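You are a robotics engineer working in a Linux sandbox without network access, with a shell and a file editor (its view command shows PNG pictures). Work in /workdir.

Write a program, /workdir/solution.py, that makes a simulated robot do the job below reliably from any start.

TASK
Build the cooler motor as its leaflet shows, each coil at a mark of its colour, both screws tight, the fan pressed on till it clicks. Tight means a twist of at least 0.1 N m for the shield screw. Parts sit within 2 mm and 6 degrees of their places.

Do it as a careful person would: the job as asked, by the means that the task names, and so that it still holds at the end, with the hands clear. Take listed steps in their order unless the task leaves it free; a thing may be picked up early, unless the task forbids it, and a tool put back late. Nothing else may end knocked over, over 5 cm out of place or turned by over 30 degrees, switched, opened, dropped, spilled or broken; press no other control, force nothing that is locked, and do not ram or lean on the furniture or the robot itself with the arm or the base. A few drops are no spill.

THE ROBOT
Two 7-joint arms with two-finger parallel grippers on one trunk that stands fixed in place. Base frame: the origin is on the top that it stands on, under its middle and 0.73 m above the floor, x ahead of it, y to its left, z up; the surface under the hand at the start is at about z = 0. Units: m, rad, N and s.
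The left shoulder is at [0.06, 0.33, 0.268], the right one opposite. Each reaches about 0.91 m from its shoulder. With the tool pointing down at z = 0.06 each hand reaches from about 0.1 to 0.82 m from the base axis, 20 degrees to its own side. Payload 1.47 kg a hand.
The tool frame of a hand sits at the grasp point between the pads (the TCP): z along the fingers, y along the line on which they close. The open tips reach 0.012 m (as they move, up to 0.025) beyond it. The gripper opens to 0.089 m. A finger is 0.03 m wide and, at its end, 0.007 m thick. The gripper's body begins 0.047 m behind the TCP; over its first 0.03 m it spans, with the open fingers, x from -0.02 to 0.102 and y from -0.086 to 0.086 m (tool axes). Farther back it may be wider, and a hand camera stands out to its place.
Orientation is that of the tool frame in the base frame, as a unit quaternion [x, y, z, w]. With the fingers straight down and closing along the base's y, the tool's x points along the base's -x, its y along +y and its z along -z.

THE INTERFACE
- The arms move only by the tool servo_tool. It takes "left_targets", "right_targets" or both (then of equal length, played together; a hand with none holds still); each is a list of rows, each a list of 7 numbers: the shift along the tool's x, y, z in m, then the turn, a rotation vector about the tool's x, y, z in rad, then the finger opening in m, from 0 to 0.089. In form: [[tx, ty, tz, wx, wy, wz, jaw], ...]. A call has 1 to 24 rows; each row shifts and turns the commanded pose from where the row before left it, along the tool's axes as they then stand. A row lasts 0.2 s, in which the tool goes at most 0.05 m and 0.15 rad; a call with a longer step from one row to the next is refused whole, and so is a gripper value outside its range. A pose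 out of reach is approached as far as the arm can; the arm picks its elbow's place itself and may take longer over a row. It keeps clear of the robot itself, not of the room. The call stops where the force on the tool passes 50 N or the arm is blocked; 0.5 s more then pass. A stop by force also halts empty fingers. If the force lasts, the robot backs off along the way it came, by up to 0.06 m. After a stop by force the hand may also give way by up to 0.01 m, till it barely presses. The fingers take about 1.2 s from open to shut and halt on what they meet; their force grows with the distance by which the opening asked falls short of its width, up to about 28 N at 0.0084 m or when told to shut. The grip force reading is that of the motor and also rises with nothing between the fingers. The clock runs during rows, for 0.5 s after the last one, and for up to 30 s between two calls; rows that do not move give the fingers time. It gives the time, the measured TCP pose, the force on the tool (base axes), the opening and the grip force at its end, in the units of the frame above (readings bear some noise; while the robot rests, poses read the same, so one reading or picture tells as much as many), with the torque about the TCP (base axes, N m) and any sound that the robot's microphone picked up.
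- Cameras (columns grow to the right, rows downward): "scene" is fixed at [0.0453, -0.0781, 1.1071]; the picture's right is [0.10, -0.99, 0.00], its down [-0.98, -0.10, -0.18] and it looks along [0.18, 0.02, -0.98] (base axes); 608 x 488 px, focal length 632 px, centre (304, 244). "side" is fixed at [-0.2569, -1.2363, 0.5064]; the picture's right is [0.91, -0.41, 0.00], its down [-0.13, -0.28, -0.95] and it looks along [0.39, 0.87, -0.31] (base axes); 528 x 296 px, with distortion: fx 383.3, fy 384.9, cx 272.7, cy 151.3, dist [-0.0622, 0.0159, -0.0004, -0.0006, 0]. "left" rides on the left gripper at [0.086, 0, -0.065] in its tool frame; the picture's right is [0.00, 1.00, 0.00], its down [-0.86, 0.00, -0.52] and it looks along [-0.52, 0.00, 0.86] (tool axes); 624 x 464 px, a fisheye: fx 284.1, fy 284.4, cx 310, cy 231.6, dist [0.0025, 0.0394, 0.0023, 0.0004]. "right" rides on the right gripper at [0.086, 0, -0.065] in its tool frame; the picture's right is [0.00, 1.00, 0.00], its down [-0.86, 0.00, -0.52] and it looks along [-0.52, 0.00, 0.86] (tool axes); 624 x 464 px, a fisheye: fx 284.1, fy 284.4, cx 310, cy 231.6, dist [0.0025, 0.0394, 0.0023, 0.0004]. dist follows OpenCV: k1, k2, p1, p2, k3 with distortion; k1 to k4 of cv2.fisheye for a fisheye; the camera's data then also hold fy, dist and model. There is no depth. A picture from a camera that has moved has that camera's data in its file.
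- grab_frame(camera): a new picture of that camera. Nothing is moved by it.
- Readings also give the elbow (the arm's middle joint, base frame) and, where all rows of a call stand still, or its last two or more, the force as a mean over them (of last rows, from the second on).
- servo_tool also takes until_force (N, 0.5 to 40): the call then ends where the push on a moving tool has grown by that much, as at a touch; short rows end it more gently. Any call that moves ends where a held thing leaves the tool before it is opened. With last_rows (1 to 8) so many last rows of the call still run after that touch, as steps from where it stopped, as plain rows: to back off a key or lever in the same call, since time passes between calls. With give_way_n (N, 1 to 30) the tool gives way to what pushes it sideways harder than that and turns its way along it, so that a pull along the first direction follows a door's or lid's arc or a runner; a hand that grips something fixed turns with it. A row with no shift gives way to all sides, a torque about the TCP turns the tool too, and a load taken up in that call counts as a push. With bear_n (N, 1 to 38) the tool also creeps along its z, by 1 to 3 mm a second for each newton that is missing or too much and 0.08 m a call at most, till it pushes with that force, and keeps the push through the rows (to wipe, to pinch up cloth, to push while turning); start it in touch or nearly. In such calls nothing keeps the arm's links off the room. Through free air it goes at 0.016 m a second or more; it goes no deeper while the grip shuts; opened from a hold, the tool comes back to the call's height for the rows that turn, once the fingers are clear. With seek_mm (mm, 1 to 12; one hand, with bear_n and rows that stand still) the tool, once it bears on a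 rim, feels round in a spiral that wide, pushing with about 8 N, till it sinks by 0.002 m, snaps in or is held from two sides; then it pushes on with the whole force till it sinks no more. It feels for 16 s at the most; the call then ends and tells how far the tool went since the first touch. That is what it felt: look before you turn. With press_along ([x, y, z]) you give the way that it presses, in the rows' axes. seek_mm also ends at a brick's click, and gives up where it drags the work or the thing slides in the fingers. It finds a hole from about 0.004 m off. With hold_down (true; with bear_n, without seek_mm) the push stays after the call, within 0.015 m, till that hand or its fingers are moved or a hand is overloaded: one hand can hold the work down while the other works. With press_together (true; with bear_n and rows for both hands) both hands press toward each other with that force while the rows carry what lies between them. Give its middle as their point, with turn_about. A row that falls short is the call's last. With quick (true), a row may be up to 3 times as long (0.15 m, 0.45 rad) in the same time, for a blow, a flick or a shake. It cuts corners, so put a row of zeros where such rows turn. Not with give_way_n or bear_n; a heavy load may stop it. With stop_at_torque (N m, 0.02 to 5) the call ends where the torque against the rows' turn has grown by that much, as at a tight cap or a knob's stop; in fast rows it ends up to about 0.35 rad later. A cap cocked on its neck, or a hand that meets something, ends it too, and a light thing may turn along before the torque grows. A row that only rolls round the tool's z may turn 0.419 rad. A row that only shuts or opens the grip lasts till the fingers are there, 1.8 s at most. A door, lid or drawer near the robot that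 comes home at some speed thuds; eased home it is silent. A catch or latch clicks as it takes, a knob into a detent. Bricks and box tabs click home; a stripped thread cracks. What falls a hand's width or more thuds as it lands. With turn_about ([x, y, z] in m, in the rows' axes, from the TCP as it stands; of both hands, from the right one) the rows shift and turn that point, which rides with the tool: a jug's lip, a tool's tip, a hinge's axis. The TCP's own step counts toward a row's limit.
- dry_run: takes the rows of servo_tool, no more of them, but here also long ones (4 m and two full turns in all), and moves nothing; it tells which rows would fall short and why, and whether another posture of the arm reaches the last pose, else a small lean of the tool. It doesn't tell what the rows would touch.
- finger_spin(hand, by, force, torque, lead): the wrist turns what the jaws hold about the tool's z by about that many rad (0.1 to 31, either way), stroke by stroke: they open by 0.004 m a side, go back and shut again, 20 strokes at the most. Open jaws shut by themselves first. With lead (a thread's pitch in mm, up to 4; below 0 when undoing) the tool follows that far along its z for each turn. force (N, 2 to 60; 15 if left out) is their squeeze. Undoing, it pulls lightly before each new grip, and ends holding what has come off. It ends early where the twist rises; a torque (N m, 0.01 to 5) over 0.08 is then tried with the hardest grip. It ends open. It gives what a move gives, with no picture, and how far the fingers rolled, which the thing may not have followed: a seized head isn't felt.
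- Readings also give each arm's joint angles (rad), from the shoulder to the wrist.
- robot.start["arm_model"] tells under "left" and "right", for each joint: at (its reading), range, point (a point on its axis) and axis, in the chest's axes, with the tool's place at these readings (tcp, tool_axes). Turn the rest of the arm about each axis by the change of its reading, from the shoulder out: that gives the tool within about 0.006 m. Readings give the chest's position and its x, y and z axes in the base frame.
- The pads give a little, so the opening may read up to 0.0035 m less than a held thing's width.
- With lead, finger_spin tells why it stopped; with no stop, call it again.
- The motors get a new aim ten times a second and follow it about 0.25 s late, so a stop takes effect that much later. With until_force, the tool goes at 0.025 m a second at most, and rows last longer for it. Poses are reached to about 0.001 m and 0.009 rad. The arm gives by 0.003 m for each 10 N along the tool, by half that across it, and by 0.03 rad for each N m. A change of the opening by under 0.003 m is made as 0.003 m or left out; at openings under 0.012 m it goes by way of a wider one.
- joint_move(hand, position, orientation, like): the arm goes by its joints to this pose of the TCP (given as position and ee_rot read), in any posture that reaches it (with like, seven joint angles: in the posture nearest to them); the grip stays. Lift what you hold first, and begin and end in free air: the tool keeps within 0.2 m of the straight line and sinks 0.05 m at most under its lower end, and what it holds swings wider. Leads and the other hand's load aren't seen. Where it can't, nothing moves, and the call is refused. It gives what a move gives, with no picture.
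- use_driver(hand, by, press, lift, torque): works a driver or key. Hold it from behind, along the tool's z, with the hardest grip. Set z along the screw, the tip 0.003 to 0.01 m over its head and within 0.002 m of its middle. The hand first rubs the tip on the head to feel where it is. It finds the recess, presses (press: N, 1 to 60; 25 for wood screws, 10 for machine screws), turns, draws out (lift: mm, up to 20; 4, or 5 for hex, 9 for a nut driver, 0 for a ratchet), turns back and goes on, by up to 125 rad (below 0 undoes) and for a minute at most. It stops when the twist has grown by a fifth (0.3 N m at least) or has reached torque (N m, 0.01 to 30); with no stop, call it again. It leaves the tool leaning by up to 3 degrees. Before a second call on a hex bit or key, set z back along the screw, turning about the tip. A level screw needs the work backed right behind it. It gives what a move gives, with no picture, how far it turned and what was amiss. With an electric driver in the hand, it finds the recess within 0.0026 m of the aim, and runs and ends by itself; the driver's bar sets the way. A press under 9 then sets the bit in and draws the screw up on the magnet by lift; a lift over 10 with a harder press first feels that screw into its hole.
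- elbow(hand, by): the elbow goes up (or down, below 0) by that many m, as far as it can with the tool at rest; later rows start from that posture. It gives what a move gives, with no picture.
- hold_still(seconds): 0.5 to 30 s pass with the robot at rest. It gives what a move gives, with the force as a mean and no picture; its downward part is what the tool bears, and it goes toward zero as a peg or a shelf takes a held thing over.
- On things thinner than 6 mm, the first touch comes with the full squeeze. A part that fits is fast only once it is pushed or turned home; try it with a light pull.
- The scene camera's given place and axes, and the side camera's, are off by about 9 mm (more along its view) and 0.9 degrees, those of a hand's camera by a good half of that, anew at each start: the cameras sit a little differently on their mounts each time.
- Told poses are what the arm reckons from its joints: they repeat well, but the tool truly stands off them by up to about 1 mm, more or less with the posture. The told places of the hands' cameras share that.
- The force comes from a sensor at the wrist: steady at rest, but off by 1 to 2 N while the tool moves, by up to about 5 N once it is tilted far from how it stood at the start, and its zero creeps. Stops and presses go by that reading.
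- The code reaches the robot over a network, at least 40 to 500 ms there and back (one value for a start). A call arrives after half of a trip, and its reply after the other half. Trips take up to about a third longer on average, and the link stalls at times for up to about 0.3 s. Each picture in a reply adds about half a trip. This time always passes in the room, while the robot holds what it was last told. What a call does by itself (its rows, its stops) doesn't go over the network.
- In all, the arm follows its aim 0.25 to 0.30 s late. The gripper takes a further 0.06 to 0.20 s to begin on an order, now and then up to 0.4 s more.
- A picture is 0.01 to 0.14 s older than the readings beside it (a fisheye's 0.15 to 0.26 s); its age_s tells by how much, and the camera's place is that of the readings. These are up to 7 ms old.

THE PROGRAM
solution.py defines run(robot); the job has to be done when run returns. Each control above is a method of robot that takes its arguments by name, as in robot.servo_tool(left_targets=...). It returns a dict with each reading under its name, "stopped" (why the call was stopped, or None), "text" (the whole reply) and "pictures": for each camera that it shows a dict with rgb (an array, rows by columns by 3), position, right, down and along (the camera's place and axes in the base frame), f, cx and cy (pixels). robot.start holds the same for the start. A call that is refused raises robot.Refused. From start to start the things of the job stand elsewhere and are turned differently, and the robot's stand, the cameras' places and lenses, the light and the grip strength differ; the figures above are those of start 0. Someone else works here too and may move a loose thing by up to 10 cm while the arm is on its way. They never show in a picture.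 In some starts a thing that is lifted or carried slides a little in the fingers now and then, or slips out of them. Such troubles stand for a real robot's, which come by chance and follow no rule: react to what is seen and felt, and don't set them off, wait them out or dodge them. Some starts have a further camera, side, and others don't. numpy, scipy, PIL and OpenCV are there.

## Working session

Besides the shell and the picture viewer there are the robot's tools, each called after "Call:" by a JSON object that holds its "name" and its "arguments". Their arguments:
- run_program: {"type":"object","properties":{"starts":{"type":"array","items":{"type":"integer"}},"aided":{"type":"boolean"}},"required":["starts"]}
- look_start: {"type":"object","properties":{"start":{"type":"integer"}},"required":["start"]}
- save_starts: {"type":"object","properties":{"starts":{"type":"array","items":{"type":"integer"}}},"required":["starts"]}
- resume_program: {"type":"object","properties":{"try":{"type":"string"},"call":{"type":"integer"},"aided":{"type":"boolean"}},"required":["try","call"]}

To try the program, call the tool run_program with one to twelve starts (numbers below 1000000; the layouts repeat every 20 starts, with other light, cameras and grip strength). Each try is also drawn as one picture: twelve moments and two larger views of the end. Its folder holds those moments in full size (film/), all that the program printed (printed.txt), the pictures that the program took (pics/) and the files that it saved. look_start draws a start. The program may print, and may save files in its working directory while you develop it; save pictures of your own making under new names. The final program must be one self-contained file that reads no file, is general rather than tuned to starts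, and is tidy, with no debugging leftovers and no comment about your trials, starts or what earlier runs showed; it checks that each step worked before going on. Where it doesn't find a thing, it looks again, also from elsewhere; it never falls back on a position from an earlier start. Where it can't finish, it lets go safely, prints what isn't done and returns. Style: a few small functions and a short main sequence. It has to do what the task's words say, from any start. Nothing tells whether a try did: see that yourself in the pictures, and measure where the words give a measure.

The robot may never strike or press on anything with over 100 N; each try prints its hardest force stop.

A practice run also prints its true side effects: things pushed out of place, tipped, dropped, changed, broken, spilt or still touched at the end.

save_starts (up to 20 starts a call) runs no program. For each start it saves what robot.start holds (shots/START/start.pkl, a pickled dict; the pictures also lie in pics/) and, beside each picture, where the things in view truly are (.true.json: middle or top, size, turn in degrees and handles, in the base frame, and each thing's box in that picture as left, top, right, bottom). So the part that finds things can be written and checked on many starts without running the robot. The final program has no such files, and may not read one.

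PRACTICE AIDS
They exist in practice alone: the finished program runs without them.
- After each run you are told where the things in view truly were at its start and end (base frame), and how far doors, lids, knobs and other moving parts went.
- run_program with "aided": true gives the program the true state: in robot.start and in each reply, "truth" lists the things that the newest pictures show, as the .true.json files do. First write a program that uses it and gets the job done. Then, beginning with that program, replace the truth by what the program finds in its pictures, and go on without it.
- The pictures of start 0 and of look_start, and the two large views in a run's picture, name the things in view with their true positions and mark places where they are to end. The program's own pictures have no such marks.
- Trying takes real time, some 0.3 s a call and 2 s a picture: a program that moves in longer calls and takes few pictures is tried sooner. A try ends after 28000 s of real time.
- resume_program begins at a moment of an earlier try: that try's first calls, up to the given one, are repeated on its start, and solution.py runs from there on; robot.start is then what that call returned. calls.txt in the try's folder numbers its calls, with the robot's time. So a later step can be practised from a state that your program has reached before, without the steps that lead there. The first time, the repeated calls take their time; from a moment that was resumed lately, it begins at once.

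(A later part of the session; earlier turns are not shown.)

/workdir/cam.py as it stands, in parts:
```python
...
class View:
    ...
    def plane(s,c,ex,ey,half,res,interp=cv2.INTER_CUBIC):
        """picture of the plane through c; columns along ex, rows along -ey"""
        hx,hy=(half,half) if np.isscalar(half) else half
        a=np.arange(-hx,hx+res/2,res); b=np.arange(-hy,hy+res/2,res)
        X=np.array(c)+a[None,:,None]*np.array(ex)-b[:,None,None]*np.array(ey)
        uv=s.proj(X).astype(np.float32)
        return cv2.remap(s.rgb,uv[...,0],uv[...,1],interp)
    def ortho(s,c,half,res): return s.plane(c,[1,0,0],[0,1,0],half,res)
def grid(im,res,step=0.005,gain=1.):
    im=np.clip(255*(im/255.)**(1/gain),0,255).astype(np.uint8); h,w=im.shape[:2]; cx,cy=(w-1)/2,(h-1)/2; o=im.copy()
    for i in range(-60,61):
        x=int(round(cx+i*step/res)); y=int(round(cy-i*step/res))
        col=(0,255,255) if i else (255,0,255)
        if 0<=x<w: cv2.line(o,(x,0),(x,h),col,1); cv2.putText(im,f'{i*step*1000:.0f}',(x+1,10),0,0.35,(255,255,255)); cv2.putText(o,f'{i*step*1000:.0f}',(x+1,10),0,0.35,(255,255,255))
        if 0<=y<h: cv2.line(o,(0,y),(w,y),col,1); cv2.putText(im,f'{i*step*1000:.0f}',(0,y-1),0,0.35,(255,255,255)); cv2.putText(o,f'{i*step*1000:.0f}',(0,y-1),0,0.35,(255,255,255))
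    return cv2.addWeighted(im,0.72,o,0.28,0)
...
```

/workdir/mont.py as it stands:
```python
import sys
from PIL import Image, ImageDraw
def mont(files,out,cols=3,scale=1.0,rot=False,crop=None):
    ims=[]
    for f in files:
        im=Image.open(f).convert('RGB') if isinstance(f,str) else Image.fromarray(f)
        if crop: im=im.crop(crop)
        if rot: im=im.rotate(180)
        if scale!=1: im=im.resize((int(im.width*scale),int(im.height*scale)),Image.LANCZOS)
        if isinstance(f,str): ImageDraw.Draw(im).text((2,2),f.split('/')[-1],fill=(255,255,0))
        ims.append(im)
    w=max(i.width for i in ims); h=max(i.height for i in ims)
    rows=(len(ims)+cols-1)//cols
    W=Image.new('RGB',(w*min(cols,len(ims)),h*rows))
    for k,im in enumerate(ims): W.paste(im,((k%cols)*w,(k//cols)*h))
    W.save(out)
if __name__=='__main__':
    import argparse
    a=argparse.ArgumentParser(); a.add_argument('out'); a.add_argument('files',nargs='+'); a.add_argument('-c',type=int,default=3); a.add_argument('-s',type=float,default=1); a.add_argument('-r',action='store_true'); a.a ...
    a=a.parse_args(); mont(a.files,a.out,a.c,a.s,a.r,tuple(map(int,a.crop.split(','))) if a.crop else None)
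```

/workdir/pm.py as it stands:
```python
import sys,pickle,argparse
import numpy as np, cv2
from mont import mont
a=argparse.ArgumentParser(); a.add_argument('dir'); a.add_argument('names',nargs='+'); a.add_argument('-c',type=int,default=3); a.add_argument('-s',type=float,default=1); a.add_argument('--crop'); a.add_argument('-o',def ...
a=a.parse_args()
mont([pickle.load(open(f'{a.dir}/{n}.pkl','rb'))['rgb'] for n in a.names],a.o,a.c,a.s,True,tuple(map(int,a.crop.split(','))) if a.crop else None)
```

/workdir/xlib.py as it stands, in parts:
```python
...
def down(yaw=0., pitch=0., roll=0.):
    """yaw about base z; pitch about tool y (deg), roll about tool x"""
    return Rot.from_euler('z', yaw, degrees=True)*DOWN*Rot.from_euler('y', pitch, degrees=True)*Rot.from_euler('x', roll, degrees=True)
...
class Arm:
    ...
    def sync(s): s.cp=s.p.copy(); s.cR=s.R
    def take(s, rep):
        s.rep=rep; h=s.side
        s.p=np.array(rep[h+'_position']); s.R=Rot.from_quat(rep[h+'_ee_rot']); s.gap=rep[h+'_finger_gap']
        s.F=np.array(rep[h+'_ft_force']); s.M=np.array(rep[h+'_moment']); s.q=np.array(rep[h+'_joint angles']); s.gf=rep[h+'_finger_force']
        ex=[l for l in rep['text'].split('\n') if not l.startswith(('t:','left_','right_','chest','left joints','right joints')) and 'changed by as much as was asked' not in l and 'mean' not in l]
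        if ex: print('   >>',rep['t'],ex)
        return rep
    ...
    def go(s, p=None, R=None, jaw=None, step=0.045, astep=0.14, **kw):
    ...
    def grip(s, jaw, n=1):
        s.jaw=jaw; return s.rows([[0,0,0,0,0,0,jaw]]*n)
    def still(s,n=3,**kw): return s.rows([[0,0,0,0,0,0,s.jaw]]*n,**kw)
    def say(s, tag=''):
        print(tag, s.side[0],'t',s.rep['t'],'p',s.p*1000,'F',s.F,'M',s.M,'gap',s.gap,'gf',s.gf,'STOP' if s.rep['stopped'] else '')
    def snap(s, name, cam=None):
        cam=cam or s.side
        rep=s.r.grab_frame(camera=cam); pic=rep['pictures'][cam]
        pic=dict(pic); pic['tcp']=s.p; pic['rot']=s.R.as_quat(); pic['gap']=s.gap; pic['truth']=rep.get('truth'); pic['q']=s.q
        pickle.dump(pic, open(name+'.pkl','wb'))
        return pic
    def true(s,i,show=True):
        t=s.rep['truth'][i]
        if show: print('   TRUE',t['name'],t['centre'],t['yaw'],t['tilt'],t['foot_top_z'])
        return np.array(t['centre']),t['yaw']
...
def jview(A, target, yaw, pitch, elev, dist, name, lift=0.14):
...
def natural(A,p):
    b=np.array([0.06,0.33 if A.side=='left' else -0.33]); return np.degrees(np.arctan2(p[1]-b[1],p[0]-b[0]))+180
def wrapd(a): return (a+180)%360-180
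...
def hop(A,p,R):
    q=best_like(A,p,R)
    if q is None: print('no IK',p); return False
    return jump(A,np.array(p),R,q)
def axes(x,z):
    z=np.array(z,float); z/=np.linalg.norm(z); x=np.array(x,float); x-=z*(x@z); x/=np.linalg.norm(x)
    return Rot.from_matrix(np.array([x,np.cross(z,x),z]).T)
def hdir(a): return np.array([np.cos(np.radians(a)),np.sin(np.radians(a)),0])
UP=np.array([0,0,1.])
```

View /workdir/start0/pics/000_scene.png

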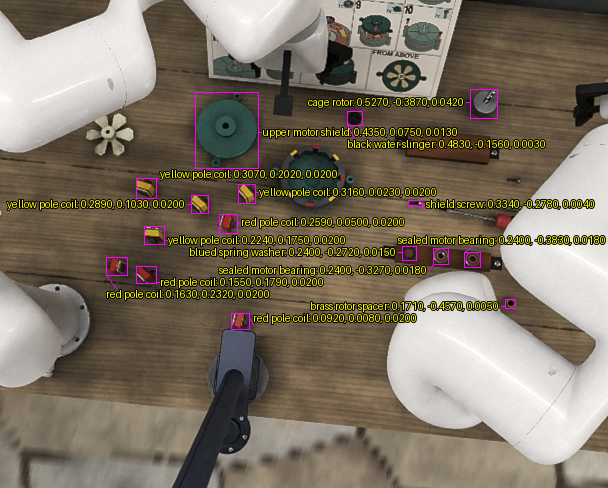

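```bash
cd /workdir; cat runs/009_start2/printed.txt | cut -c1-260; python pm.py runs/009_start2 sp2 sg2 sh2 t3 tip0 tip1 -c 3 -s 0.8
```

```text
table r t 430.3 p [ 515.5 -211.7   38.8] F [0.3 0.2 0.2] M [-0.06 -0.01  0.06] gap 0.0221 gf 0.1 STOP
[ 0.5147 -0.2112  0.0286]
grip r t 433.4 p [ 514.5 -211.    38.7] F [0.2 0.2 0.3] M [-0.05 -0.03  0.06] gap 0.0 gf 22.4 
lift r t 435.3 p [ 514.6 -212.1  108.4] F [0.2 0.1 0.1] M [-0.04 -0.02  0.04] gap 0.0 gf 22.1 
over r t 442.2 p [354.6 -77.1  91. ] F [ 0.2 -0.3  0.8] M [-0.02  0.02  0.02] gap 0.0 gf 22.2 
   TRUE shield screw [0.498, -0.203, 0.004] 91.0 81 [-0.004, 0.012]
touch r t 447.6 p [354.2 -77.3  68.6] F [ 0.  -0.4  1.3] M [-0.05  0.01  0.02] gap 0.0 gf 22.4 STOP
head z 0.05563119691142848
   TRUE shield screw [0.498, -0.203, 0.004] 91.0 81 [-0.004, 0.012]
   TRUE shield screw [0.498, -0.203, 0.004] 91.0 81 [-0.004, 0.012]
table r t 458.9 p [ 398.  -148.1   26.7] F [ 0.1 -0.8  0. ] M [-0.03  0.11 -0.05] gap 0.0231 gf 0.1 STOP
[ 0.3981 -0.1479  0.0286]
grip r t 461.4 p [ 397.9 -147.9   27.8] F [ 0.4 -0.6 -0.8] M [-0.02  0.09 -0.05] gap 0.0107 gf 27.9 
   >> 463.5 ['stopped in row 5 (right hand): the held thing left the tool; the commanded pose is now the measured one']
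lift r t 463.5 p [ 397.8 -147.6  110.1] F [ 0.2 -0.2 -0.7] M [-0.05  0.06 -0.01] gap 0.0 gf 22.0 STOP
over r t 469.4 p [354.9  98.8  92.4] F [ 0.5 -0.5 -0.1] M [ 0.06  0.06 -0.02] gap 0.0 gf 22.1 
   TRUE shield screw [0.498, -0.203, 0.004] 91.0 81 [-0.004, 0.012]
touch r t 475.1 p [354.2  98.   68.6] F [ 0.1 -0.2 -0.4] M [ 0.03  0.02 -0.01] gap 0.0 gf 22.0 STOP
head z 0.05563127980894285
   TRUE shield screw [0.498, -0.203, 0.004] 91.0 81 [-0.004, 0.012]
   TRUE shield screw [0.498, -0.203, 0.004] 91.0 81 [-0.004, 0.012]
driver r t 485.9 p [ 324.3 -290.4   28.1] F [-0.2 -0.5  0.2] M [0.03 0.02 0.02] gap 0.0319 gf 28.2 
lift r t 487.8 p [ 324.1 -290.3  159.8] F [ 0.3 -0.2 -0.8] M [0.02 0.04 0.02] gap 0.0319 gf 27.9 
offer r t 492.5 p [329.7 -49.9 260. ] F [ 0.1 -0.3  0.7] M [-0.12  0.01  0.04] gap 0.0315 gf 28.3 
taken l t 500.8 p [330.5  -4.5 290.6] F [0.5 2.7 0. ] M [0.1  0.01 0.02] gap 0.0309 gf 27.9 
giver r t 500.8 p [329.9 -51.  260.6] F [-0.2 -2.8  1.6] M [-0.07 -0.02  0.04] gap 0.0315 gf 27.5 
held l t 503.3 p [330.5  -5.  290.7] F [ 0.1  0.2 -0.1] M [ 0.05 -0.02  0.02] gap 0.0309 gf 28.0 
tip0 like [ 0.5559 -0.4392  0.      2.8764  1.2894  0.6755  1.0757] q [ 0.565 -0.438 -0.009  2.875  1.285  0.674  1.079] [0.0001 0.0005 0.0003] None 509.4
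tip1 like [0.4396 0.2211 0.     2.1118 0.6336 1.3734 0.6508] q [0.424 0.222 0.016 2.114 0.634 1.37  0.653] [-0.0003 -0.0001 -0.0004] None 513.7
```

View /workdir/v/a.jpg

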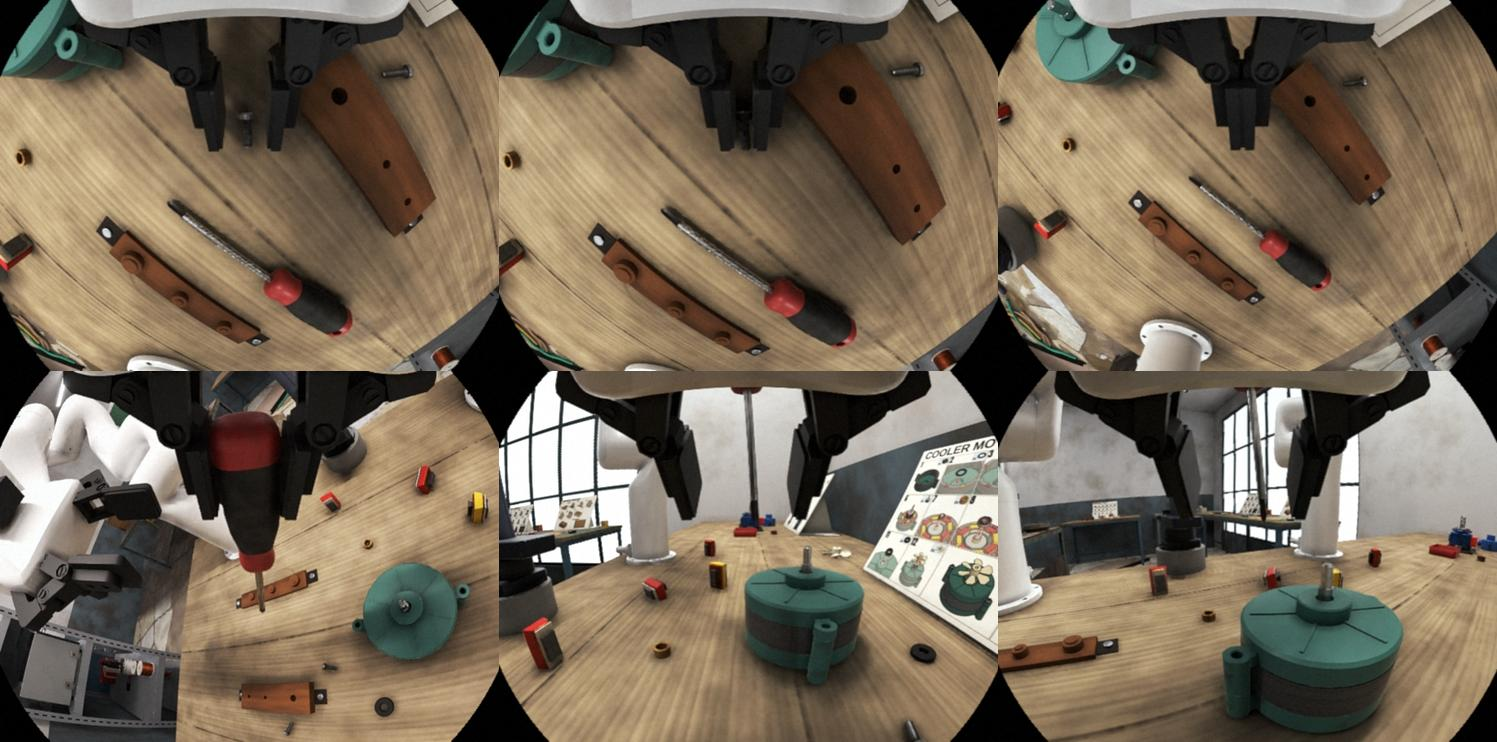

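```bash
cd /workdir
cat > e10.py <<'E'
def flat_pick(A,c,ang):
    a=hdir(ang); head=np.array([*c,0.0])+0.009*a
    R=min((down(ang),down(ang+180)),key=lambda R:abs(wrapd(np.degrees(np.arctan2(*(-R.apply([1,0,0]))[1::-1]))-natural(A,head))))
    hop(A,head+[0,0,0.11],R); A.grip(0.022); A.z(0.032); A.z(0.02,step=0.002,until_force=3); A.say('table'); A.z(A.cp[2]+0.001); z=A.cp[2]; A.grip(0); A.say('grip'); A.z(0.08,step=0.02); A.say('lift')
    return R,z
def screw(A,c,ang,lug,out,tag,gx=-0.0116,gz=0.0221):
    a=hdir(ang); head=np.array([*c,0.0053])+0.0098*a; ph=np.radians(50)
    R=axes(UP,-(np.cos(ph)*UP+np.sin(ph)*a)); g=np.array([gx,0,gz])
    p=head-R.apply(g)+[0,0,0.0002]
    hop(A,p+[0,0,0.09],R); A.grip(0.022); A.z(p[2]+0.012); A.snap('sp'+tag); A.z(p[2]-0.006,step=0.002,until_force=3); A.say('table'); print(p); A.z(A.cp[2]+0.001); A.grip(0); A.say('grip'); A.snap('sg'+tag)
    g=A.R.inv().apply(head-A.p); print('g',g)
    A.z(0.11,step=0.02); A.say('lift'); A.snap('sh'+tag); A.still(1); A.true(15)
    if A.gap<0.004: return False
    ph=np.radians(31); R=axes(hdir(out),-(np.cos(ph)*UP+np.sin(ph)*hdir(out)))
    p=np.array([*lug,0.078])-R.apply(g)
    hop(A,p+[0,0,0.04],R); A.go(p,R); A.say('over'); A.snap('so'+tag); A.still(1); A.true(15)
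    A.z(p[2]-0.025,step=0.0015,until_force=3); A.say('touch'); print('head z',(A.p+A.R.apply(g))[2]); A.true(15); A.snap('st'+tag)
    if (A.p+A.R.apply(g))[2]>0.068:
        A.still(3,bear_n=5,seek_mm=4,press_along=[float(x) for x in A.R.inv().apply(-UP)]); A.say('seek'); print('head z',(A.p+A.R.apply(g))[2]); A.true(15); A.snap('ss'+tag)
    A.grip(0.02); A.true(15); A.z(0.13); A.snap('si'+tag); A.still(1); A.true(15)
    return True
def run(robot):
    L=Arm(robot,'left'); R=Arm(robot,'right')
    H=np.array([0.355,0.0103])
    hop(L,[0.3,0.35,0.25],down(180))
    for k,y in enumerate((-90,90)): jview(R,[H[0],H[1]+0.066*np.sign(y),0.05],180,0,70,0.12,f'lug{k}')
    screw(R,[0.385,-0.1620],47,H+[-0.001,0.066],90,'2',-0.0095,0.0205)
    R0,z=flat_pick(R,[0.4975,-0.2025],-27); R.snap('fp')
    R1=Rot.from_euler('z',-63,degrees=True)*R0
    hop(R,[0.40,-0.12,0.08],R1); R.z(z+0.001,step=0.01); R.grip(0.02); R.z(0.1); R.snap('fq'); R.still(1); c,_=R.true(15)
    screw(R,c[:2],-90,H+[-0.001,-0.066],-90,'1')
    hop(R,[0.3,-0.4,0.2],down(180))
E
cat xlib.py e10.py > solution.py
```

```text
(no output)
```

Call:
{"name": "resume_program", "arguments": {"try": "007_start2", "call": 327, "aided": true}}

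```text
start 2: the program crashed; ended at 445 s after 21 calls; force stops 0; side effects: cm screw is still touched; picture: runs/011_start2/film.png
truly, at the start (base frame, m): blued spring washer middle [0.24, -0.172, 0.015], turned -90.0 degrees; sealed motor bearing middle [0.24, -0.227, 0.018], turned -90.0 degrees; red pole coil middle [0.095, 0.012, 0.02], turned -175.0 degrees; yellow pole coil middle [0.315, 0.139, 0.02], turned 35.0 degrees; red pole coil middle [0.201, 0.061, 0.02], turned 92.0 degrees; yellow pole coil middle [0.251, 0.21, 0.02], turned 17.0 degrees; red pole coil middle [0.135, 0.133, 0.02], turned 54.0 degrees; yellow pole coil middle [0.255, 0.146, 0.02], turned -119.0 degrees; red pole coil middle [0.204, 0.364, 0.02], turned -127.0 degrees; yellow pole coil middle [0.393, 0.289, 0.02], turned -18.0 degrees; cage rotor middle [0.168, -0.107, 0.042], turned -63.0 degrees; brass rotor spacer middle [0.227, 0.01, 0.005], turned 99.0 degrees; sealed motor bearing middle [0.24, -0.283, 0.018], turned -90.0 degrees; upper motor shield middle [0.435, 0.175, 0.013], turned -10.0 degrees; black water slinger middle [0.466, -0.048, 0.003], turned -112.0 degrees; shield screw middle [0.498, -0.203, 0.004], turned 91.0 degrees
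truly, at the end (base frame, m): red pole coil middle [0.12, -0.063, 0.02], turned -179.0 degrees; red pole coil middle [0.166, 0.106, 0.012], turned 52.0 degrees; yellow pole coil middle [0.255, 0.146, 0.02], turned -119.0 degrees; red pole coil middle [0.204, 0.364, 0.02], turned -127.0 degrees; cage rotor middle [0.356, 0.007, 0.049], turned -62.0 degrees; brass rotor spacer middle [0.225, -0.025, 0.005], turned -99.0 degrees; upper motor shield middle [0.358, 0.004, 0.055], turned -132.0 degrees; black water slinger middle [0.466, -0.048, 0.003], turned -112.0 degrees; shield screw middle [0.498, -0.203, 0.004], turned 91.0 degrees; shield screw middle [0.385, -0.163, 0.086], turned 175.0 degrees; cream cooling fan middle [0.534, 0.377, 0.01], turned -59.0 degrees; red cross screwdriver middle [0.32, -0.261, 0.015], turned 97.0 degrees; cooler motor frame middle [0.355, 0.01, 0.021], turned -90.0 degrees; cooler motor leaflet middle [0.629, 0.01, 0.133], turned -90.0 degrees
lug0 like [ 0.8312 -0.2014  0.      2.5295  0.      0.8136  0.8313] q [ 0.801 -0.105  0.031  2.576  0.009  0.672  0.827] [0.0001 0.0002 0.0005] None 423.7
lug1 like [ 1.0188  0.1326  0.      2.1492 -0.      0.8598  1.019 ] q [ 0.99   0.206  0.031  2.192 -0.007  0.742  1.028] [-0.0004 -0.      0.0001] None 428.7
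table r t 439.0 p [ 398.3 -147.5   26.8] F [ 0.3 -0.5 -0.1] M [-0.05  0.1  -0.02] gap 0.0221 gf 0.0 STOP
[ 0.3982 -0.1478  0.026 ]
grip r t 441.3 p [ 398.3 -147.6   27.8] F [ 0.4 -0.4 -0.9] M [-0.05  0.09 -0.02] gap 0.0107 gf 28.0 
g [-0.0109 -0.      0.022 ]
lift r t 443.4 p [ 397.7 -147.9  110. ] F [ 0.3 -0.3 -1.3] M [-0.08  0.1  -0.03] gap 0.0107 gf 28.2 
Traceback (most recent call last):
  File "solution.py", line 176, in run
    screw(R,[0.385,-0.1620],47,H+[-0.001,0.066],90,'2',-0.0095,0.0205)
    ~~~~~^^^^^^^^^^^^^^^^^^^^^^^^^^^^^^^^^^^^^^^^^^^^^^^^^^^^^^^^^^^^^
  File "solution.py", line 161, in screw
    A.z(0.11,step=0.02); A.say('lift'); A.snap('sh'+tag); A.still(1); A.true(15)
                                                                      ~~~~~~^^^^
  File "solution.py", line 57, in true
    t=s.rep['truth'][i]
      ~~~~~~~~~~~~~~^^^
IndexError: list index out of range
```

```bash
cd /workdir; python pm.py runs/011_start2 lug0 lug1 sh2 -c 3 -s 0.8; python - <<'E'
import pickle
for n in ('lug0','sh2'):
    p=pickle.load(open(f'runs/011_start2/{n}.pkl','rb'))
    for t in p['truth']: print(n,t['name'],t['centre'],t.get('yaw'),t.get('tilt'),t.get('size'))
E
```

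```text
lug0 red pole coil [0.12, -0.063, 0.02] -179.0 0 [0.027, 0.027, 0.04]
lug0 red pole coil [0.166, 0.106, 0.012] 52.0 90 [0.027, 0.027, 0.04]
lug0 yellow pole coil [0.255, 0.146, 0.02] -119.0 0 [0.027, 0.027, 0.04]
lug0 red pole coil [0.204, 0.364, 0.02] -127.0 0 [0.027, 0.027, 0.04]
lug0 cage rotor [0.355, 0.01, 0.049] -63.0 0 [0.044, 0.044, 0.084]
lug0 brass rotor spacer [0.225, -0.025, 0.005] -99.0 180 [0.016, 0.016, 0.009]
lug0 upper motor shield [0.355, 0.01, 0.055] -90.0 0 [0.148, 0.112, 0.026]
lug0 black water slinger [0.466, -0.048, 0.003] -112.0 0 [0.026, 0.026, 0.006]
lug0 shield screw [0.498, -0.203, 0.004] 91.0 81 [0.011, 0.011, 0.024]
lug0 shield screw [0.386, -0.163, 0.004] -132.0 81 [0.011, 0.011, 0.024]
lug0 cream cooling fan [0.534, 0.377, 0.01] -59.0 0 [0.084, 0.08, 0.02]
lug0 cooler motor frame [0.355, 0.01, 0.021] -90.0 0 [0.147, 0.112, 0.042]
lug0 red cross screwdriver [0.32, -0.261, 0.015] 97.0 0 [0.204, 0.034, 0.031]
lug0 cooler motor leaflet [0.629, 0.01, 0.133] -90.0 0 [0.42, 0.193, 0.265]
sh2 red pole coil [0.12, -0.063, 0.02] -179.0 0 [0.027, 0.027, 0.04]
sh2 red pole coil [0.166, 0.106, 0.012] 52.0 90 [0.027, 0.027, 0.04]
sh2 yellow pole coil [0.255, 0.146, 0.02] -119.0 0 [0.027, 0.027, 0.04]
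sh2 red pole coil [0.204, 0.364, 0.02] -127.0 0 [0.027, 0.027, 0.04]
sh2 cage rotor [0.356, 0.007, 0.049] -62.0 6 [0.044, 0.044, 0.084]
sh2 brass rotor spacer [0.225, -0.025, 0.005] -99.0 180 [0.016, 0.016, 0.009]
sh2 upper motor shield [0.358, 0.004, 0.055] -132.0 0 [0.148, 0.112, 0.026]
sh2 shield screw [0.498, -0.203, 0.004] 91.0 81 [0.011, 0.011, 0.024]
sh2 shield screw [0.385, -0.163, 0.087] 175.0 81 [0.011, 0.011, 0.024]
sh2 cream cooling fan [0.534, 0.377, 0.01] -59.0 0 [0.084, 0.08, 0.02]
sh2 red cross screwdriver [0.32, -0.261, 0.015] 97.0 0 [0.204, 0.034, 0.031]
sh2 cooler motor frame [0.355, 0.01, 0.021] -90.0 0 [0.147, 0.112, 0.042]
sh2 cooler motor leaflet [0.629, 0.01, 0.133] -90.0 0 [0.42, 0.193, 0.265]
```

View /workdir/v/a.jpg

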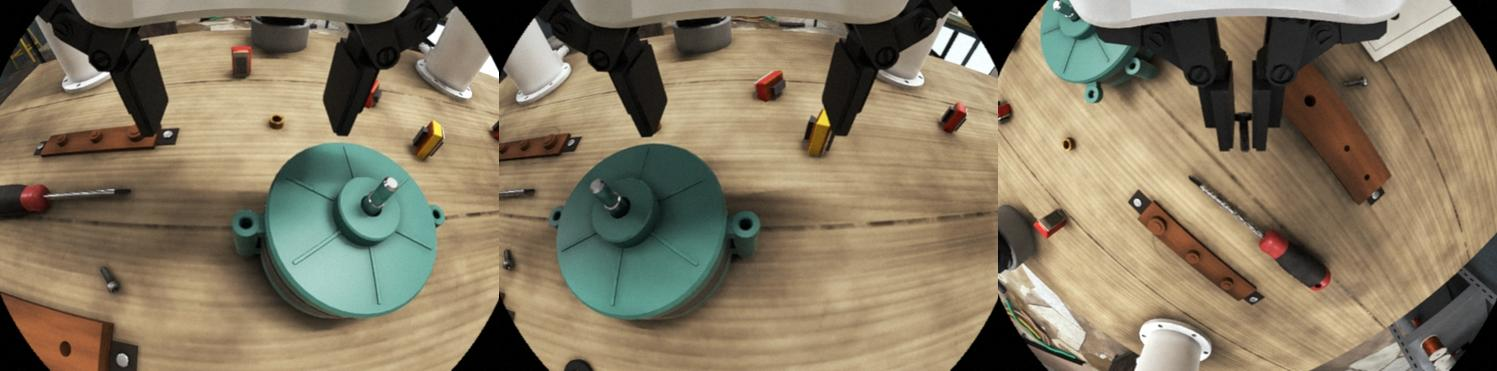

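```bash
cd /workdir; python - <<'E'
s=open('xlib.py').read()
s+='''
def tru(A,name,near=None,show=True):
    ts=[t for t in A.rep['truth'] if name in t['name']]
    if not ts: print('   TRUE none',name); return None
    t=min(ts,key=lambda t:np.linalg.norm(np.array(t['centre'])-(A.p if near is None else near)))
    if show: print('   TRUE',t['name'],t['centre'],t['yaw'],t['tilt'],t.get('foot_top_z'))
    return t
'''
open('xlib.py','w').write(s)
s=open('e10.py').read()
s=s.replace("A.true(15)","tru(A,'shield screw')").replace("c,_=R.true(15)","c=np.array(tru(R,'shield screw')['centre'])")
s=s.replace("    for k,y in enumerate((-90,90)): jview(R,[H[0],H[1]+0.066*np.sign(y),0.05],180,0,70,0.12,f'lug{k}')\n","    R.z(0.2); R.snap('a0')\n")
s=s.replace("hop(A,p+[0,0,0.09],R); A.grip(0.022)","A.z(max(0.17,A.p[2])); hop(A,p+[0,0,0.14],R); A.grip(0.022)").replace("A.z(0.11,step=0.02)","A.z(0.17,step=0.02)").replace("hop(A,p+[0,0,0.04],R)","hop(A,p+[0,0,0.07],R)").replace("A.z(0.13); A.snap('si'","A.z(0.17); A.snap('si'").replace("hop(A,head+[0,0,0.11],R)","hop(A,head+[0,0,0.16],R)")
open('e10.py','w').write(s)
E
cat xlib.py e10.py > solution.py
```

```text
(no output)
```

Call:
{"name": "resume_program", "arguments": {"try": "007_start2", "call": 327, "aided": true}}

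```text
start 2: the program ran to its end; ended at 517 s after 62 calls; force stops 0; side effects: none; picture: runs/012_start2/film.png
truly, at the start (base frame, m): blued spring washer middle [0.24, -0.172, 0.015], turned -90.0 degrees; sealed motor bearing middle [0.24, -0.227, 0.018], turned -90.0 degrees; red pole coil middle [0.095, 0.012, 0.02], turned -175.0 degrees; yellow pole coil middle [0.315, 0.139, 0.02], turned 35.0 degrees; red pole coil middle [0.201, 0.061, 0.02], turned 92.0 degrees; yellow pole coil middle [0.251, 0.21, 0.02], turned 17.0 degrees; red pole coil middle [0.135, 0.133, 0.02], turned 54.0 degrees; yellow pole coil middle [0.255, 0.146, 0.02], turned -119.0 degrees; red pole coil middle [0.204, 0.364, 0.02], turned -127.0 degrees; yellow pole coil middle [0.393, 0.289, 0.02], turned -18.0 degrees; cage rotor middle [0.168, -0.107, 0.042], turned -63.0 degrees; brass rotor spacer middle [0.227, 0.01, 0.005], turned 99.0 degrees; sealed motor bearing middle [0.24, -0.283, 0.018], turned -90.0 degrees; upper motor shield middle [0.435, 0.175, 0.013], turned -10.0 degrees; black water slinger middle [0.466, -0.048, 0.003], turned -112.0 degrees; shield screw middle [0.498, -0.203, 0.004], turned 91.0 degrees
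truly, at the end (base frame, m): red pole coil middle [0.12, -0.063, 0.02], turned -179.0 degrees; red pole coil middle [0.166, 0.106, 0.012], turned 52.0 degrees; yellow pole coil middle [0.255, 0.146, 0.02], turned -119.0 degrees; red pole coil middle [0.204, 0.364, 0.02], turned -127.0 degrees; cage rotor middle [0.355, 0.01, 0.049], turned -63.0 degrees; brass rotor spacer middle [0.225, -0.025, 0.005], turned -99.0 degrees; upper motor shield middle [0.355, 0.01, 0.055], turned -90.0 degrees; black water slinger middle [0.466, -0.048, 0.003], turned -112.0 degrees; shield screw middle [0.355, -0.056, 0.048], turned -110.0 degrees; shield screw middle [0.355, 0.076, 0.048], turned 77.0 degrees; cream cooling fan middle [0.534, 0.377, 0.01], turned -59.0 degrees; red cross screwdriver middle [0.32, -0.261, 0.015], turned 97.0 degrees; cooler motor frame middle [0.355, 0.01, 0.021], turned -90.0 degrees
table r t 435.1 p [ 398.9 -147.7   26.7] F [ 0.1 -0.5 -0.1] M [-0.06  0.1  -0.04] gap 0.0221 gf 0.0 STOP
[ 0.3982 -0.1478  0.026 ]
grip r t 438.3 p [ 397.6 -148.1   26.8] F [ 0.2 -0.5 -0.7] M [-0.02  0.08 -0.05] gap 0.0107 gf 28.2 
g [-0.0107 -0.0003  0.0207]
lift r t 441.0 p [ 398.4 -148.3  169.7] F [ 0.5 -0.4 -1. ] M [-0.06  0.11 -0.05] gap 0.0107 gf 27.9 
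   TRUE shield screw [0.386, -0.163, 0.146] 170.0 81 [0.138, 0.155]
over r t 449.1 p [354.9  96.7  90.9] F [ 0.3 -0.6 -0.9] M [0.02 0.03 0.  ] gap 0.0107 gf 28.0 
   TRUE shield screw [0.355, 0.075, 0.069] 76.0 3 [0.057, 0.081]
touch r t 454.9 p [354.5  96.5  69.5] F [ 0.4 -0.2 -0.9] M [0.02 0.   0.01] gap 0.0105 gf 27.4 STOP
head z 0.057355275492809804
   TRUE shield screw [0.355, 0.076, 0.048] 76.0 0 [0.036, 0.06]
   TRUE shield screw [0.355, 0.076, 0.048] 77.0 0 [0.036, 0.06]
   TRUE shield screw [0.355, 0.076, 0.048] 77.0 0 [0.036, 0.06]
table r t 466.6 p [ 505.3 -206.6   24.3] F [0.  0.  0.4] M [-0.02  0.02  0.02] gap 0.0229 gf 0.3 STOP
grip r t 468.9 p [ 505.4 -206.6   25.1] F [ 0.1 -0.1 -0.1] M [0.01 0.   0.01] gap 0.0105 gf 28.5 
lift r t 470.3 p [ 505.5 -206.6   80.3] F [ 0.2 -0.3 -0.4] M [0.05 0.01 0.02] gap 0.0105 gf 28.2 
   TRUE shield screw [0.4, -0.111, 0.004] 27.0 81 [-0.004, 0.012]
table r t 491.6 p [ 400.2 -130.3   26.9] F [ 0.1 -0.5  1.8] M [-0.15  0.01  0.03] gap 0.0225 gf 0.1 STOP
[ 0.4    -0.1303  0.0286]
grip r t 494.1 p [ 400.1 -130.1   27.6] F [ 0.  -0.4  1.6] M [-0.14 -0.01  0.03] gap 0.0107 gf 27.8 
g [-0.0111 -0.0001  0.0215]
lift r t 496.8 p [ 399.9 -130.7  169.5] F [ 0.2 -0.2  1.3] M [-0.14  0.02  0.04] gap 0.0107 gf 28.2 
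   TRUE shield screw [0.401, -0.112, 0.146] 23.0 81 [0.137, 0.155]
over r t 504.6 p [354.  -76.6  90.6] F [ 0.3 -0.3  0.7] M [-0.02  0.03  0.06] gap 0.0107 gf 28.1 
   TRUE shield screw [0.354, -0.055, 0.069] -110.0 0 [0.057, 0.081]
touch r t 509.2 p [354.1 -76.5  74.4] F [ 0.2 -0.4  1. ] M [-0.05  0.04  0.05] gap 0.0107 gf 28.1 STOP
head z 0.061675292225456396
   TRUE shield screw [0.355, -0.055, 0.053] -110.0 0 [0.041, 0.065]
   TRUE shield screw [0.355, -0.056, 0.048] -110.0 0 [0.036, 0.06]
   TRUE shield screw [0.355, -0.056, 0.048] -110.0 0 [0.036, 0.06]
```

```bash
cd /workdir
cat > e11.py <<'E'
def run(robot):
    L=Arm(robot,'left'); R=Arm(robot,'right')
    H=np.array([0.355,0.0103])
    a=hdir(97); c=np.array([0.32,-0.261,0.015]); butt=c-0.102*a
    Rg=axes(a,-UP); p=butt+0.072*a; p[2]=0.028
    hop(R,p+[0,0,0.13],Rg); R.grip(0.05); R.snap('d0'); R.z(0.028,step=0.02); R.grip(0); R.say('driver'); R.snap('dg'); R.z(0.16); R.say('lift'); R.snap('dh'); R.still(1); tru(R,'driver')
    M=np.array([0.33,-0.12,0.22]); s=np.sqrt(.5)
    Rg=axes([0,-s,-s],[0,s,-s]); hop(R,M,Rg); R.say('offer')
    ax=Rg.apply([1,0,0]); b=M+Rg.apply([-0.072,0,0.013])
    Rt=axes([1,0,0],ax); pt=b+0.018*ax
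    L.grip(0.055); hop(L,pt-0.08*ax,Rt); L.snap('t0'); L.go(pt,Rt,step=0.01); L.snap('t1'); L.grip(0); L.say('taken'); R.take(L.rep); R.say('giver'); R.grip(0.05); R.go(M-Rg.apply([0,0,0.08])); L.take(R.rep); L.say('held'); L.snap('t3')
    hop(R,[0.3,-0.4,0.2],down(180)); L.take(R.rep)
    hop(L,[0.30,-0.10,0.30],down(180)); L.snap('t4'); L.still(1); tru(L,'driver')
    L.z(0.21); L.z(0.17,step=0.002,until_force=2); L.say('tip on table'); L.snap('t5'); L.z(0.30); L.snap('t6')
    hop(L,[H[0],H[1]+0.066,0.30],down(180)); L.z(0.262); L.snap('t7')
E
cat xlib.py e11.py > solution.py; tail -3 runs/012_start2/calls.txt | cut -c1-200
```

```text
387 512.6 s grab_frame
388 513.7 s servo_tool
389 516.7 s joint_move
```

Call:
{"name": "resume_program", "arguments": {"try": "012_start2", "call": 389, "aided": true}}

```text
start 2: the program ran to its end; ended at 560 s after 31 calls; force stops 0; side effects: cm driver is still touched; picture: runs/013_start2/film.png
truly, at the start (base frame, m): blued spring washer middle [0.24, -0.172, 0.015], turned -90.0 degrees; sealed motor bearing middle [0.24, -0.227, 0.018], turned -90.0 degrees; red pole coil middle [0.095, 0.012, 0.02], turned -175.0 degrees; yellow pole coil middle [0.315, 0.139, 0.02], turned 35.0 degrees; red pole coil middle [0.201, 0.061, 0.02], turned 92.0 degrees; yellow pole coil middle [0.251, 0.21, 0.02], turned 17.0 degrees; red pole coil middle [0.135, 0.133, 0.02], turned 54.0 degrees; yellow pole coil middle [0.255, 0.146, 0.02], turned -119.0 degrees; red pole coil middle [0.204, 0.364, 0.02], turned -127.0 degrees; yellow pole coil middle [0.393, 0.289, 0.02], turned -18.0 degrees; cage rotor middle [0.168, -0.107, 0.042], turned -63.0 degrees; brass rotor spacer middle [0.227, 0.01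, 0.005], turned 99.0 degrees; sealed motor bearing middle [0.24, -0.283, 0.018], turned -90.0 degrees; upper motor shield middle [0.435, 0.175, 0.013], turned -10.0 degrees; black water slinger middle [0.466, -0.048, 0.003], turned -112.0 degrees; shield screw middle [0.498, -0.203, 0.004], turned 91.0 degrees
truly, at the end (base frame, m): red pole coil middle [0.12, -0.063, 0.02], turned -179.0 degrees; red pole coil middle [0.166, 0.106, 0.012], turned 52.0 degrees; yellow pole coil middle [0.255, 0.146, 0.02], turned -119.0 degrees; red pole coil middle [0.204, 0.364, 0.02], turned -127.0 degrees; cage rotor middle [0.355, 0.01, 0.049], turned -63.0 degrees; brass rotor spacer middle [0.225, -0.025, 0.005], turned -99.0 degrees; upper motor shield middle [0.355, 0.01, 0.055], turned -90.0 degrees; black water slinger middle [0.466, -0.048, 0.003], turned -112.0 degrees; shield screw middle [0.355, -0.056, 0.048], turned -116.0 degrees; shield screw middle [0.355, 0.076, 0.048], turned 75.0 degrees; cream cooling fan middle [0.534, 0.377, 0.01], turned -59.0 degrees; red cross screwdriver middle [0.356, 0.076, 0.177], turned 59.0 degrees; cooler motor frame middle [0.355, 0.01, 0.021], turned -90.0 degrees; cooler motor leaflet middle [0.629, 0.01, 0.133], turned -90.0 degrees
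driver r t 523.5 p [ 323.1 -290.6   27.6] F [ 0.2 -0.3 -0.1] M [0.02 0.03 0.02] gap 0.0319 gf 27.8 
lift r t 525.4 p [ 323.4 -291.3  159.3] F [ 0.1 -0.3 -1.2] M [0.03 0.01 0.01] gap 0.0319 gf 27.7 
   TRUE red cross screwdriver [0.32, -0.261, 0.147] 97.0 0 [0.131, 0.163]
offer r t 530.8 p [ 330.3 -119.9  219.9] F [ 0.1 -0.5  0.4] M [-0.09  0.    0.03] gap 0.0319 gf 28.0 
taken l t 539.5 p [330.  -72.6 249.4] F [-0.2 -1.2  1.6] M [-0.09 -0.04  0.  ] gap 0.0304 gf 27.8 
giver r t 539.5 p [ 330.  -119.4  219.1] F [ 0.4  1.2 -1.3] M [-0.17  0.04  0.01] gap 0.0319 gf 27.6 
held l t 542.0 p [329.8 -72.2 248.6] F [ 0.4  0.3 -0.4] M [-0.01  0.01 -0.01] gap 0.0304 gf 27.9 
   TRUE red cross screwdriver [0.3, -0.098, 0.216] 77.0 91 [0.113, 0.318]
tip on table l t 554.0 p [ 300.1 -100.1  186.7] F [-0.1  0.1  0.1] M [ 0.01 -0.03  0.02] gap 0.0304 gf 27.9 STOP
```

```bash
cd /workdir; python - <<'E'
from cam import *
from mont import mont
d=np.array([-.0012,-.0023,.0079,-.0034,.0035,.0039])
ims=[]
for n in ('t5','t6','t7'):
    v=View(f'runs/013_start2/{n}.pkl',d); R=Rot.from_quat(v.pic['rot']); p=v.pic['tcp']
    tip=p+R.apply([0,0,0.1867])
    im=v.plane(tip,R.apply([0,-1,0]),R.apply([-1,0,0]),0.03,0.00015)
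    ims.append(grid(im,0.00015,0.005,1.3))
mont(ims,'v/a.jpg',3)
E
```

```text
(no output)
```

View /workdir/v/a.jpg

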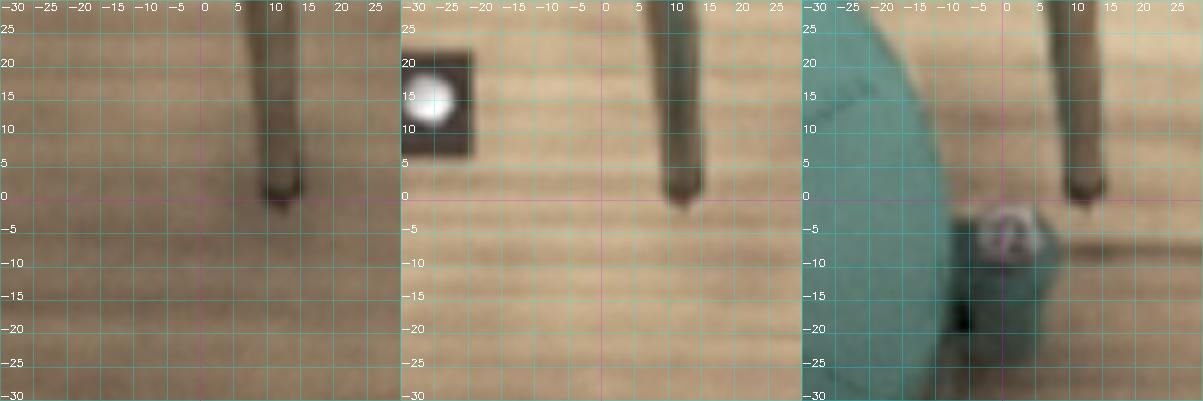

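```bash
cd /workdir; cat > e12.py <<'E'
def run(robot):
    L=Arm(robot,'left'); R=Arm(robot,'right')
    H=np.array([0.355,0.0103]); tip=np.array([0.001,-0.012,0.1867])
    for k,sg in enumerate((1,-1)):
        Rd=down(180)
        if k==1:
            v=np.array([0.001,-0.012,0.19]); v/=np.linalg.norm(v); Rd=Rd*Rot.from_rotvec(np.cross(v,[0,0,1]))
        p=np.array([H[0],H[1]+sg*0.066,0.066])-Rd.apply(tip)
        L.z(0.31); L.go([*p[:2],0.31],Rd); L.go(p,Rd,step=0.02); L.snap(f'a{k}'); L.say('before')
        for n in range(3):
            rep=L.take(robot.use_driver(hand='left',by=60,press=10,lift=4,torque=0.2)); L.sync(); L.say('after'); print(rep['stopped'],[k for k in rep if not k.startswith(('left','right','chest'))], L.R.apply([0,0,1]),L.p+L.R.apply(tip))
            L.snap(f'b{k}{n}'); L.still(1); tru(L,'shield screw',[H[0],H[1]+sg*0.066,0.05]); tru(L,'frame')
            if rep['stopped']: break
    L.z(0.31); L.snap('c')
E
cat xlib.py e12.py > solution.py; tail -1 runs/013_start2/calls.txt | cut -c1-200
```

```text
420 560.1 s grab_frame
```

Call:
{"name": "resume_program", "arguments": {"try": "013_start2", "call": 420, "aided": true}}

```text
start 2: the program ran to its end; ended at 845 s after 25 calls; force stops 0; side effects: cm driver is still touched; picture: runs/014_start2/film.png
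truly, at the start (base frame, m): blued spring washer middle [0.24, -0.172, 0.015], turned -90.0 degrees; sealed motor bearing middle [0.24, -0.227, 0.018], turned -90.0 degrees; red pole coil middle [0.095, 0.012, 0.02], turned -175.0 degrees; yellow pole coil middle [0.315, 0.139, 0.02], turned 35.0 degrees; red pole coil middle [0.201, 0.061, 0.02], turned 92.0 degrees; yellow pole coil middle [0.251, 0.21, 0.02], turned 17.0 degrees; red pole coil middle [0.135, 0.133, 0.02], turned 54.0 degrees; yellow pole coil middle [0.255, 0.146, 0.02], turned -119.0 degrees; red pole coil middle [0.204, 0.364, 0.02], turned -127.0 degrees; yellow pole coil middle [0.393, 0.289, 0.02], turned -18.0 degrees; cage rotor middle [0.168, -0.107, 0.042], turned -63.0 degrees; brass rotor spacer middle [0.227, 0.01, 0.005], turned 99.0 degrees; sealed motor bearing middle [0.24, -0.283, 0.018], turned -90.0 degrees; upper motor shield middle [0.435, 0.175, 0.013], turned -10.0 degrees; black water slinger middle [0.466, -0.048, 0.003], turned -112.0 degrees; shield screw middle [0.498, -0.203, 0.004], turned 91.0 degrees
truly, at the end (base frame, m): red pole coil middle [0.12, -0.063, 0.02], turned -179.0 degrees; red pole coil middle [0.166, 0.106, 0.012], turned 52.0 degrees; yellow pole coil middle [0.255, 0.146, 0.02], turned -119.0 degrees; red pole coil middle [0.204, 0.364, 0.02], turned -127.0 degrees; cage rotor middle [0.355, 0.01, 0.049], turned -63.0 degrees; brass rotor spacer middle [0.225, -0.025, 0.005], turned -99.0 degrees; upper motor shield middle [0.355, 0.011, 0.055], turned -90.0 degrees; black water slinger middle [0.466, -0.048, 0.003], turned -112.0 degrees; shield screw middle [0.355, -0.056, 0.048], turned -116.0 degrees; shield screw middle [0.355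, 0.076, 0.048], turned 70.0 degrees; cream cooling fan middle [0.534, 0.377, 0.01], turned -59.0 degrees; red cross screwdriver middle [0.354, -0.093, 0.225], turned -150.0 degrees; cooler motor frame middle [0.355, 0.01, 0.021], turned -90.0 degrees; cooler motor leaflet middle [0.629, 0.01, 0.133], turned -90.0 degrees
   >> 560.1 ['taken']
   >> 560.1 ['taken']
before l t 563.8 p [353.7  64.3 252.3] F [ 0.2  0.1 -1.2] M [0.   0.01 0.01] gap 0.03 gf 27.7 
   >> 629.6 ['turned: 16.738']
after l t 629.6 p [347.8  70.9 242.6] F [ 0.   0.  -1.1] M [ 0.02 -0.02  0.02] gap 0.0296 gf 27.5 
None ['stopped', 'text', 't', 'turned', 'truth', 'pictures'] [-0.0066  0.0218 -0.9997] [0.3462 0.0629 0.0557]
   TRUE shield screw [0.355, 0.076, 0.048] 75.0 0 [0.036, 0.06]
   TRUE cooler motor frame [0.355, 0.01, 0.021] -90.0 0 [0.0, 0.042]
   >> 664.4 ['turned: 9.826', 'stopped: it turns freely and follows no thread']
after l t 664.4 p [346.7  70.7 241.4] F [-0.2  0.1 -1.1] M [ 0.   -0.05  0.01] gap 0.0296 gf 27.9 STOP
it turns freely and follows no thread ['stopped', 'text', 't', 'turned', 'truth', 'pictures'] [-0.0041  0.022  -0.9998] [0.345  0.0628 0.0545]
   TRUE shield screw [0.355, 0.076, 0.048] 70.0 0 [0.036, 0.06]
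   TRUE cooler motor frame [0.355, 0.01, 0.021] -90.0 0 [0.0, 0.042]
before l t 673.6 p [355.5 -56.4 253. ] F [-0.2  0.2 -0.9] M [-0.01 -0.04  0.02] gap 0.0296 gf 27.7 
   >> 739.4 ['turned: 7.557']
after l t 739.4 p [348.4 -64.6 191.7] F [-0.4 -0.1 -1.1] M [ 0.02 -0.07  0.03] gap 0.0296 gf 27.9 
None ['stopped', 'text', 't', 'turned', 'truth', 'pictures'] [-0.0308 -0.0123 -0.9995] [ 0.3403 -0.0787  0.0053]
   TRUE shield screw [0.355, -0.056, 0.048] -116.0 0 [0.036, 0.06]
   TRUE cooler motor frame [0.355, 0.01, 0.021] -90.0 0 [0.0, 0.042]
   >> 791.6 ['turned: 14.312']
after l t 791.6 p [353.  -82.2 191.8] F [ 0.  -0.2 -1.2] M [ 0.04 -0.02  0.01] gap 0.0296 gf 27.8 
None ['stopped', 'text', 't', 'turned', 'truth', 'pictures'] [-0.0295 -0.0604 -0.9977] [ 0.3483 -0.1055  0.0062]
   TRUE shield screw [0.355, -0.056, 0.048] -116.0 0 [0.036, 0.06]
   TRUE cooler motor frame [0.355, 0.01, 0.021] -90.0 0 [0.0, 0.042]
   >> 841.6 ['turned: 12.741']
after l t 841.6 p [356.9 -89.1 192.1] F [ 0.   0.  -0.9] M [ 0.03 -0.02  0.01] gap 0.0296 gf 28.2 
None ['stopped', 'text', 't', 'turned', 'truth', 'pictures'] [-0.0146 -0.0646 -0.9978] [ 0.3583 -0.1125  0.0065]
   TRUE shield screw [0.355, -0.056, 0.048] -116.0 0 [0.036, 0.06]
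   TRUE cooler motor frame [0.355, 0.01, 0.021] -90.0 0 [0.0, 0.042]
```

```bash
cd /workdir; python - <<'E'
from cam import *
from mont import mont
d=np.array([-.0012,-.0023,.0079,-.0034,.0035,.0039])
ims=[]
for n,sg in (('a0',1),('b00',1),('a1',-1),('b10',-1)):
    v=View(f'runs/014_start2/{n}.pkl',d); R=Rot.from_quat(v.pic['rot']); p=v.pic['tcp']
    im=v.ortho([0.355,0.0103+sg*0.066,0.06],0.03,0.00016)
    print(n,R.as_euler('zyx',degrees=True))
    ims.append(grid(im,0.00016,0.005,1.3))
mont(ims,'v/a.jpg',4)
E
cat runs/014_start2/calls.txt | tail -26 | cut -c1-200 | head -12
```

```text
a0 [ -0.3433   0.2299 179.7715]
b00 [ 176.7964   -0.3787 -178.7501]
a1 [ -0.1216  -0.2254 176.4486]
b10 [-173.4731   -1.7623  179.2968]
420 560.1 s grab_frame
421 561.5 s servo_tool
422 562.5 s servo_tool
423 563.8 s servo_tool
424 564.1 s grab_frame
425 629.6 s use_driver
426 629.9 s grab_frame
427 631.0 s servo_tool
428 664.4 s use_driver
429 664.6 s grab_frame
430 665.7 s servo_tool
431 666.9 s servo_tool
```

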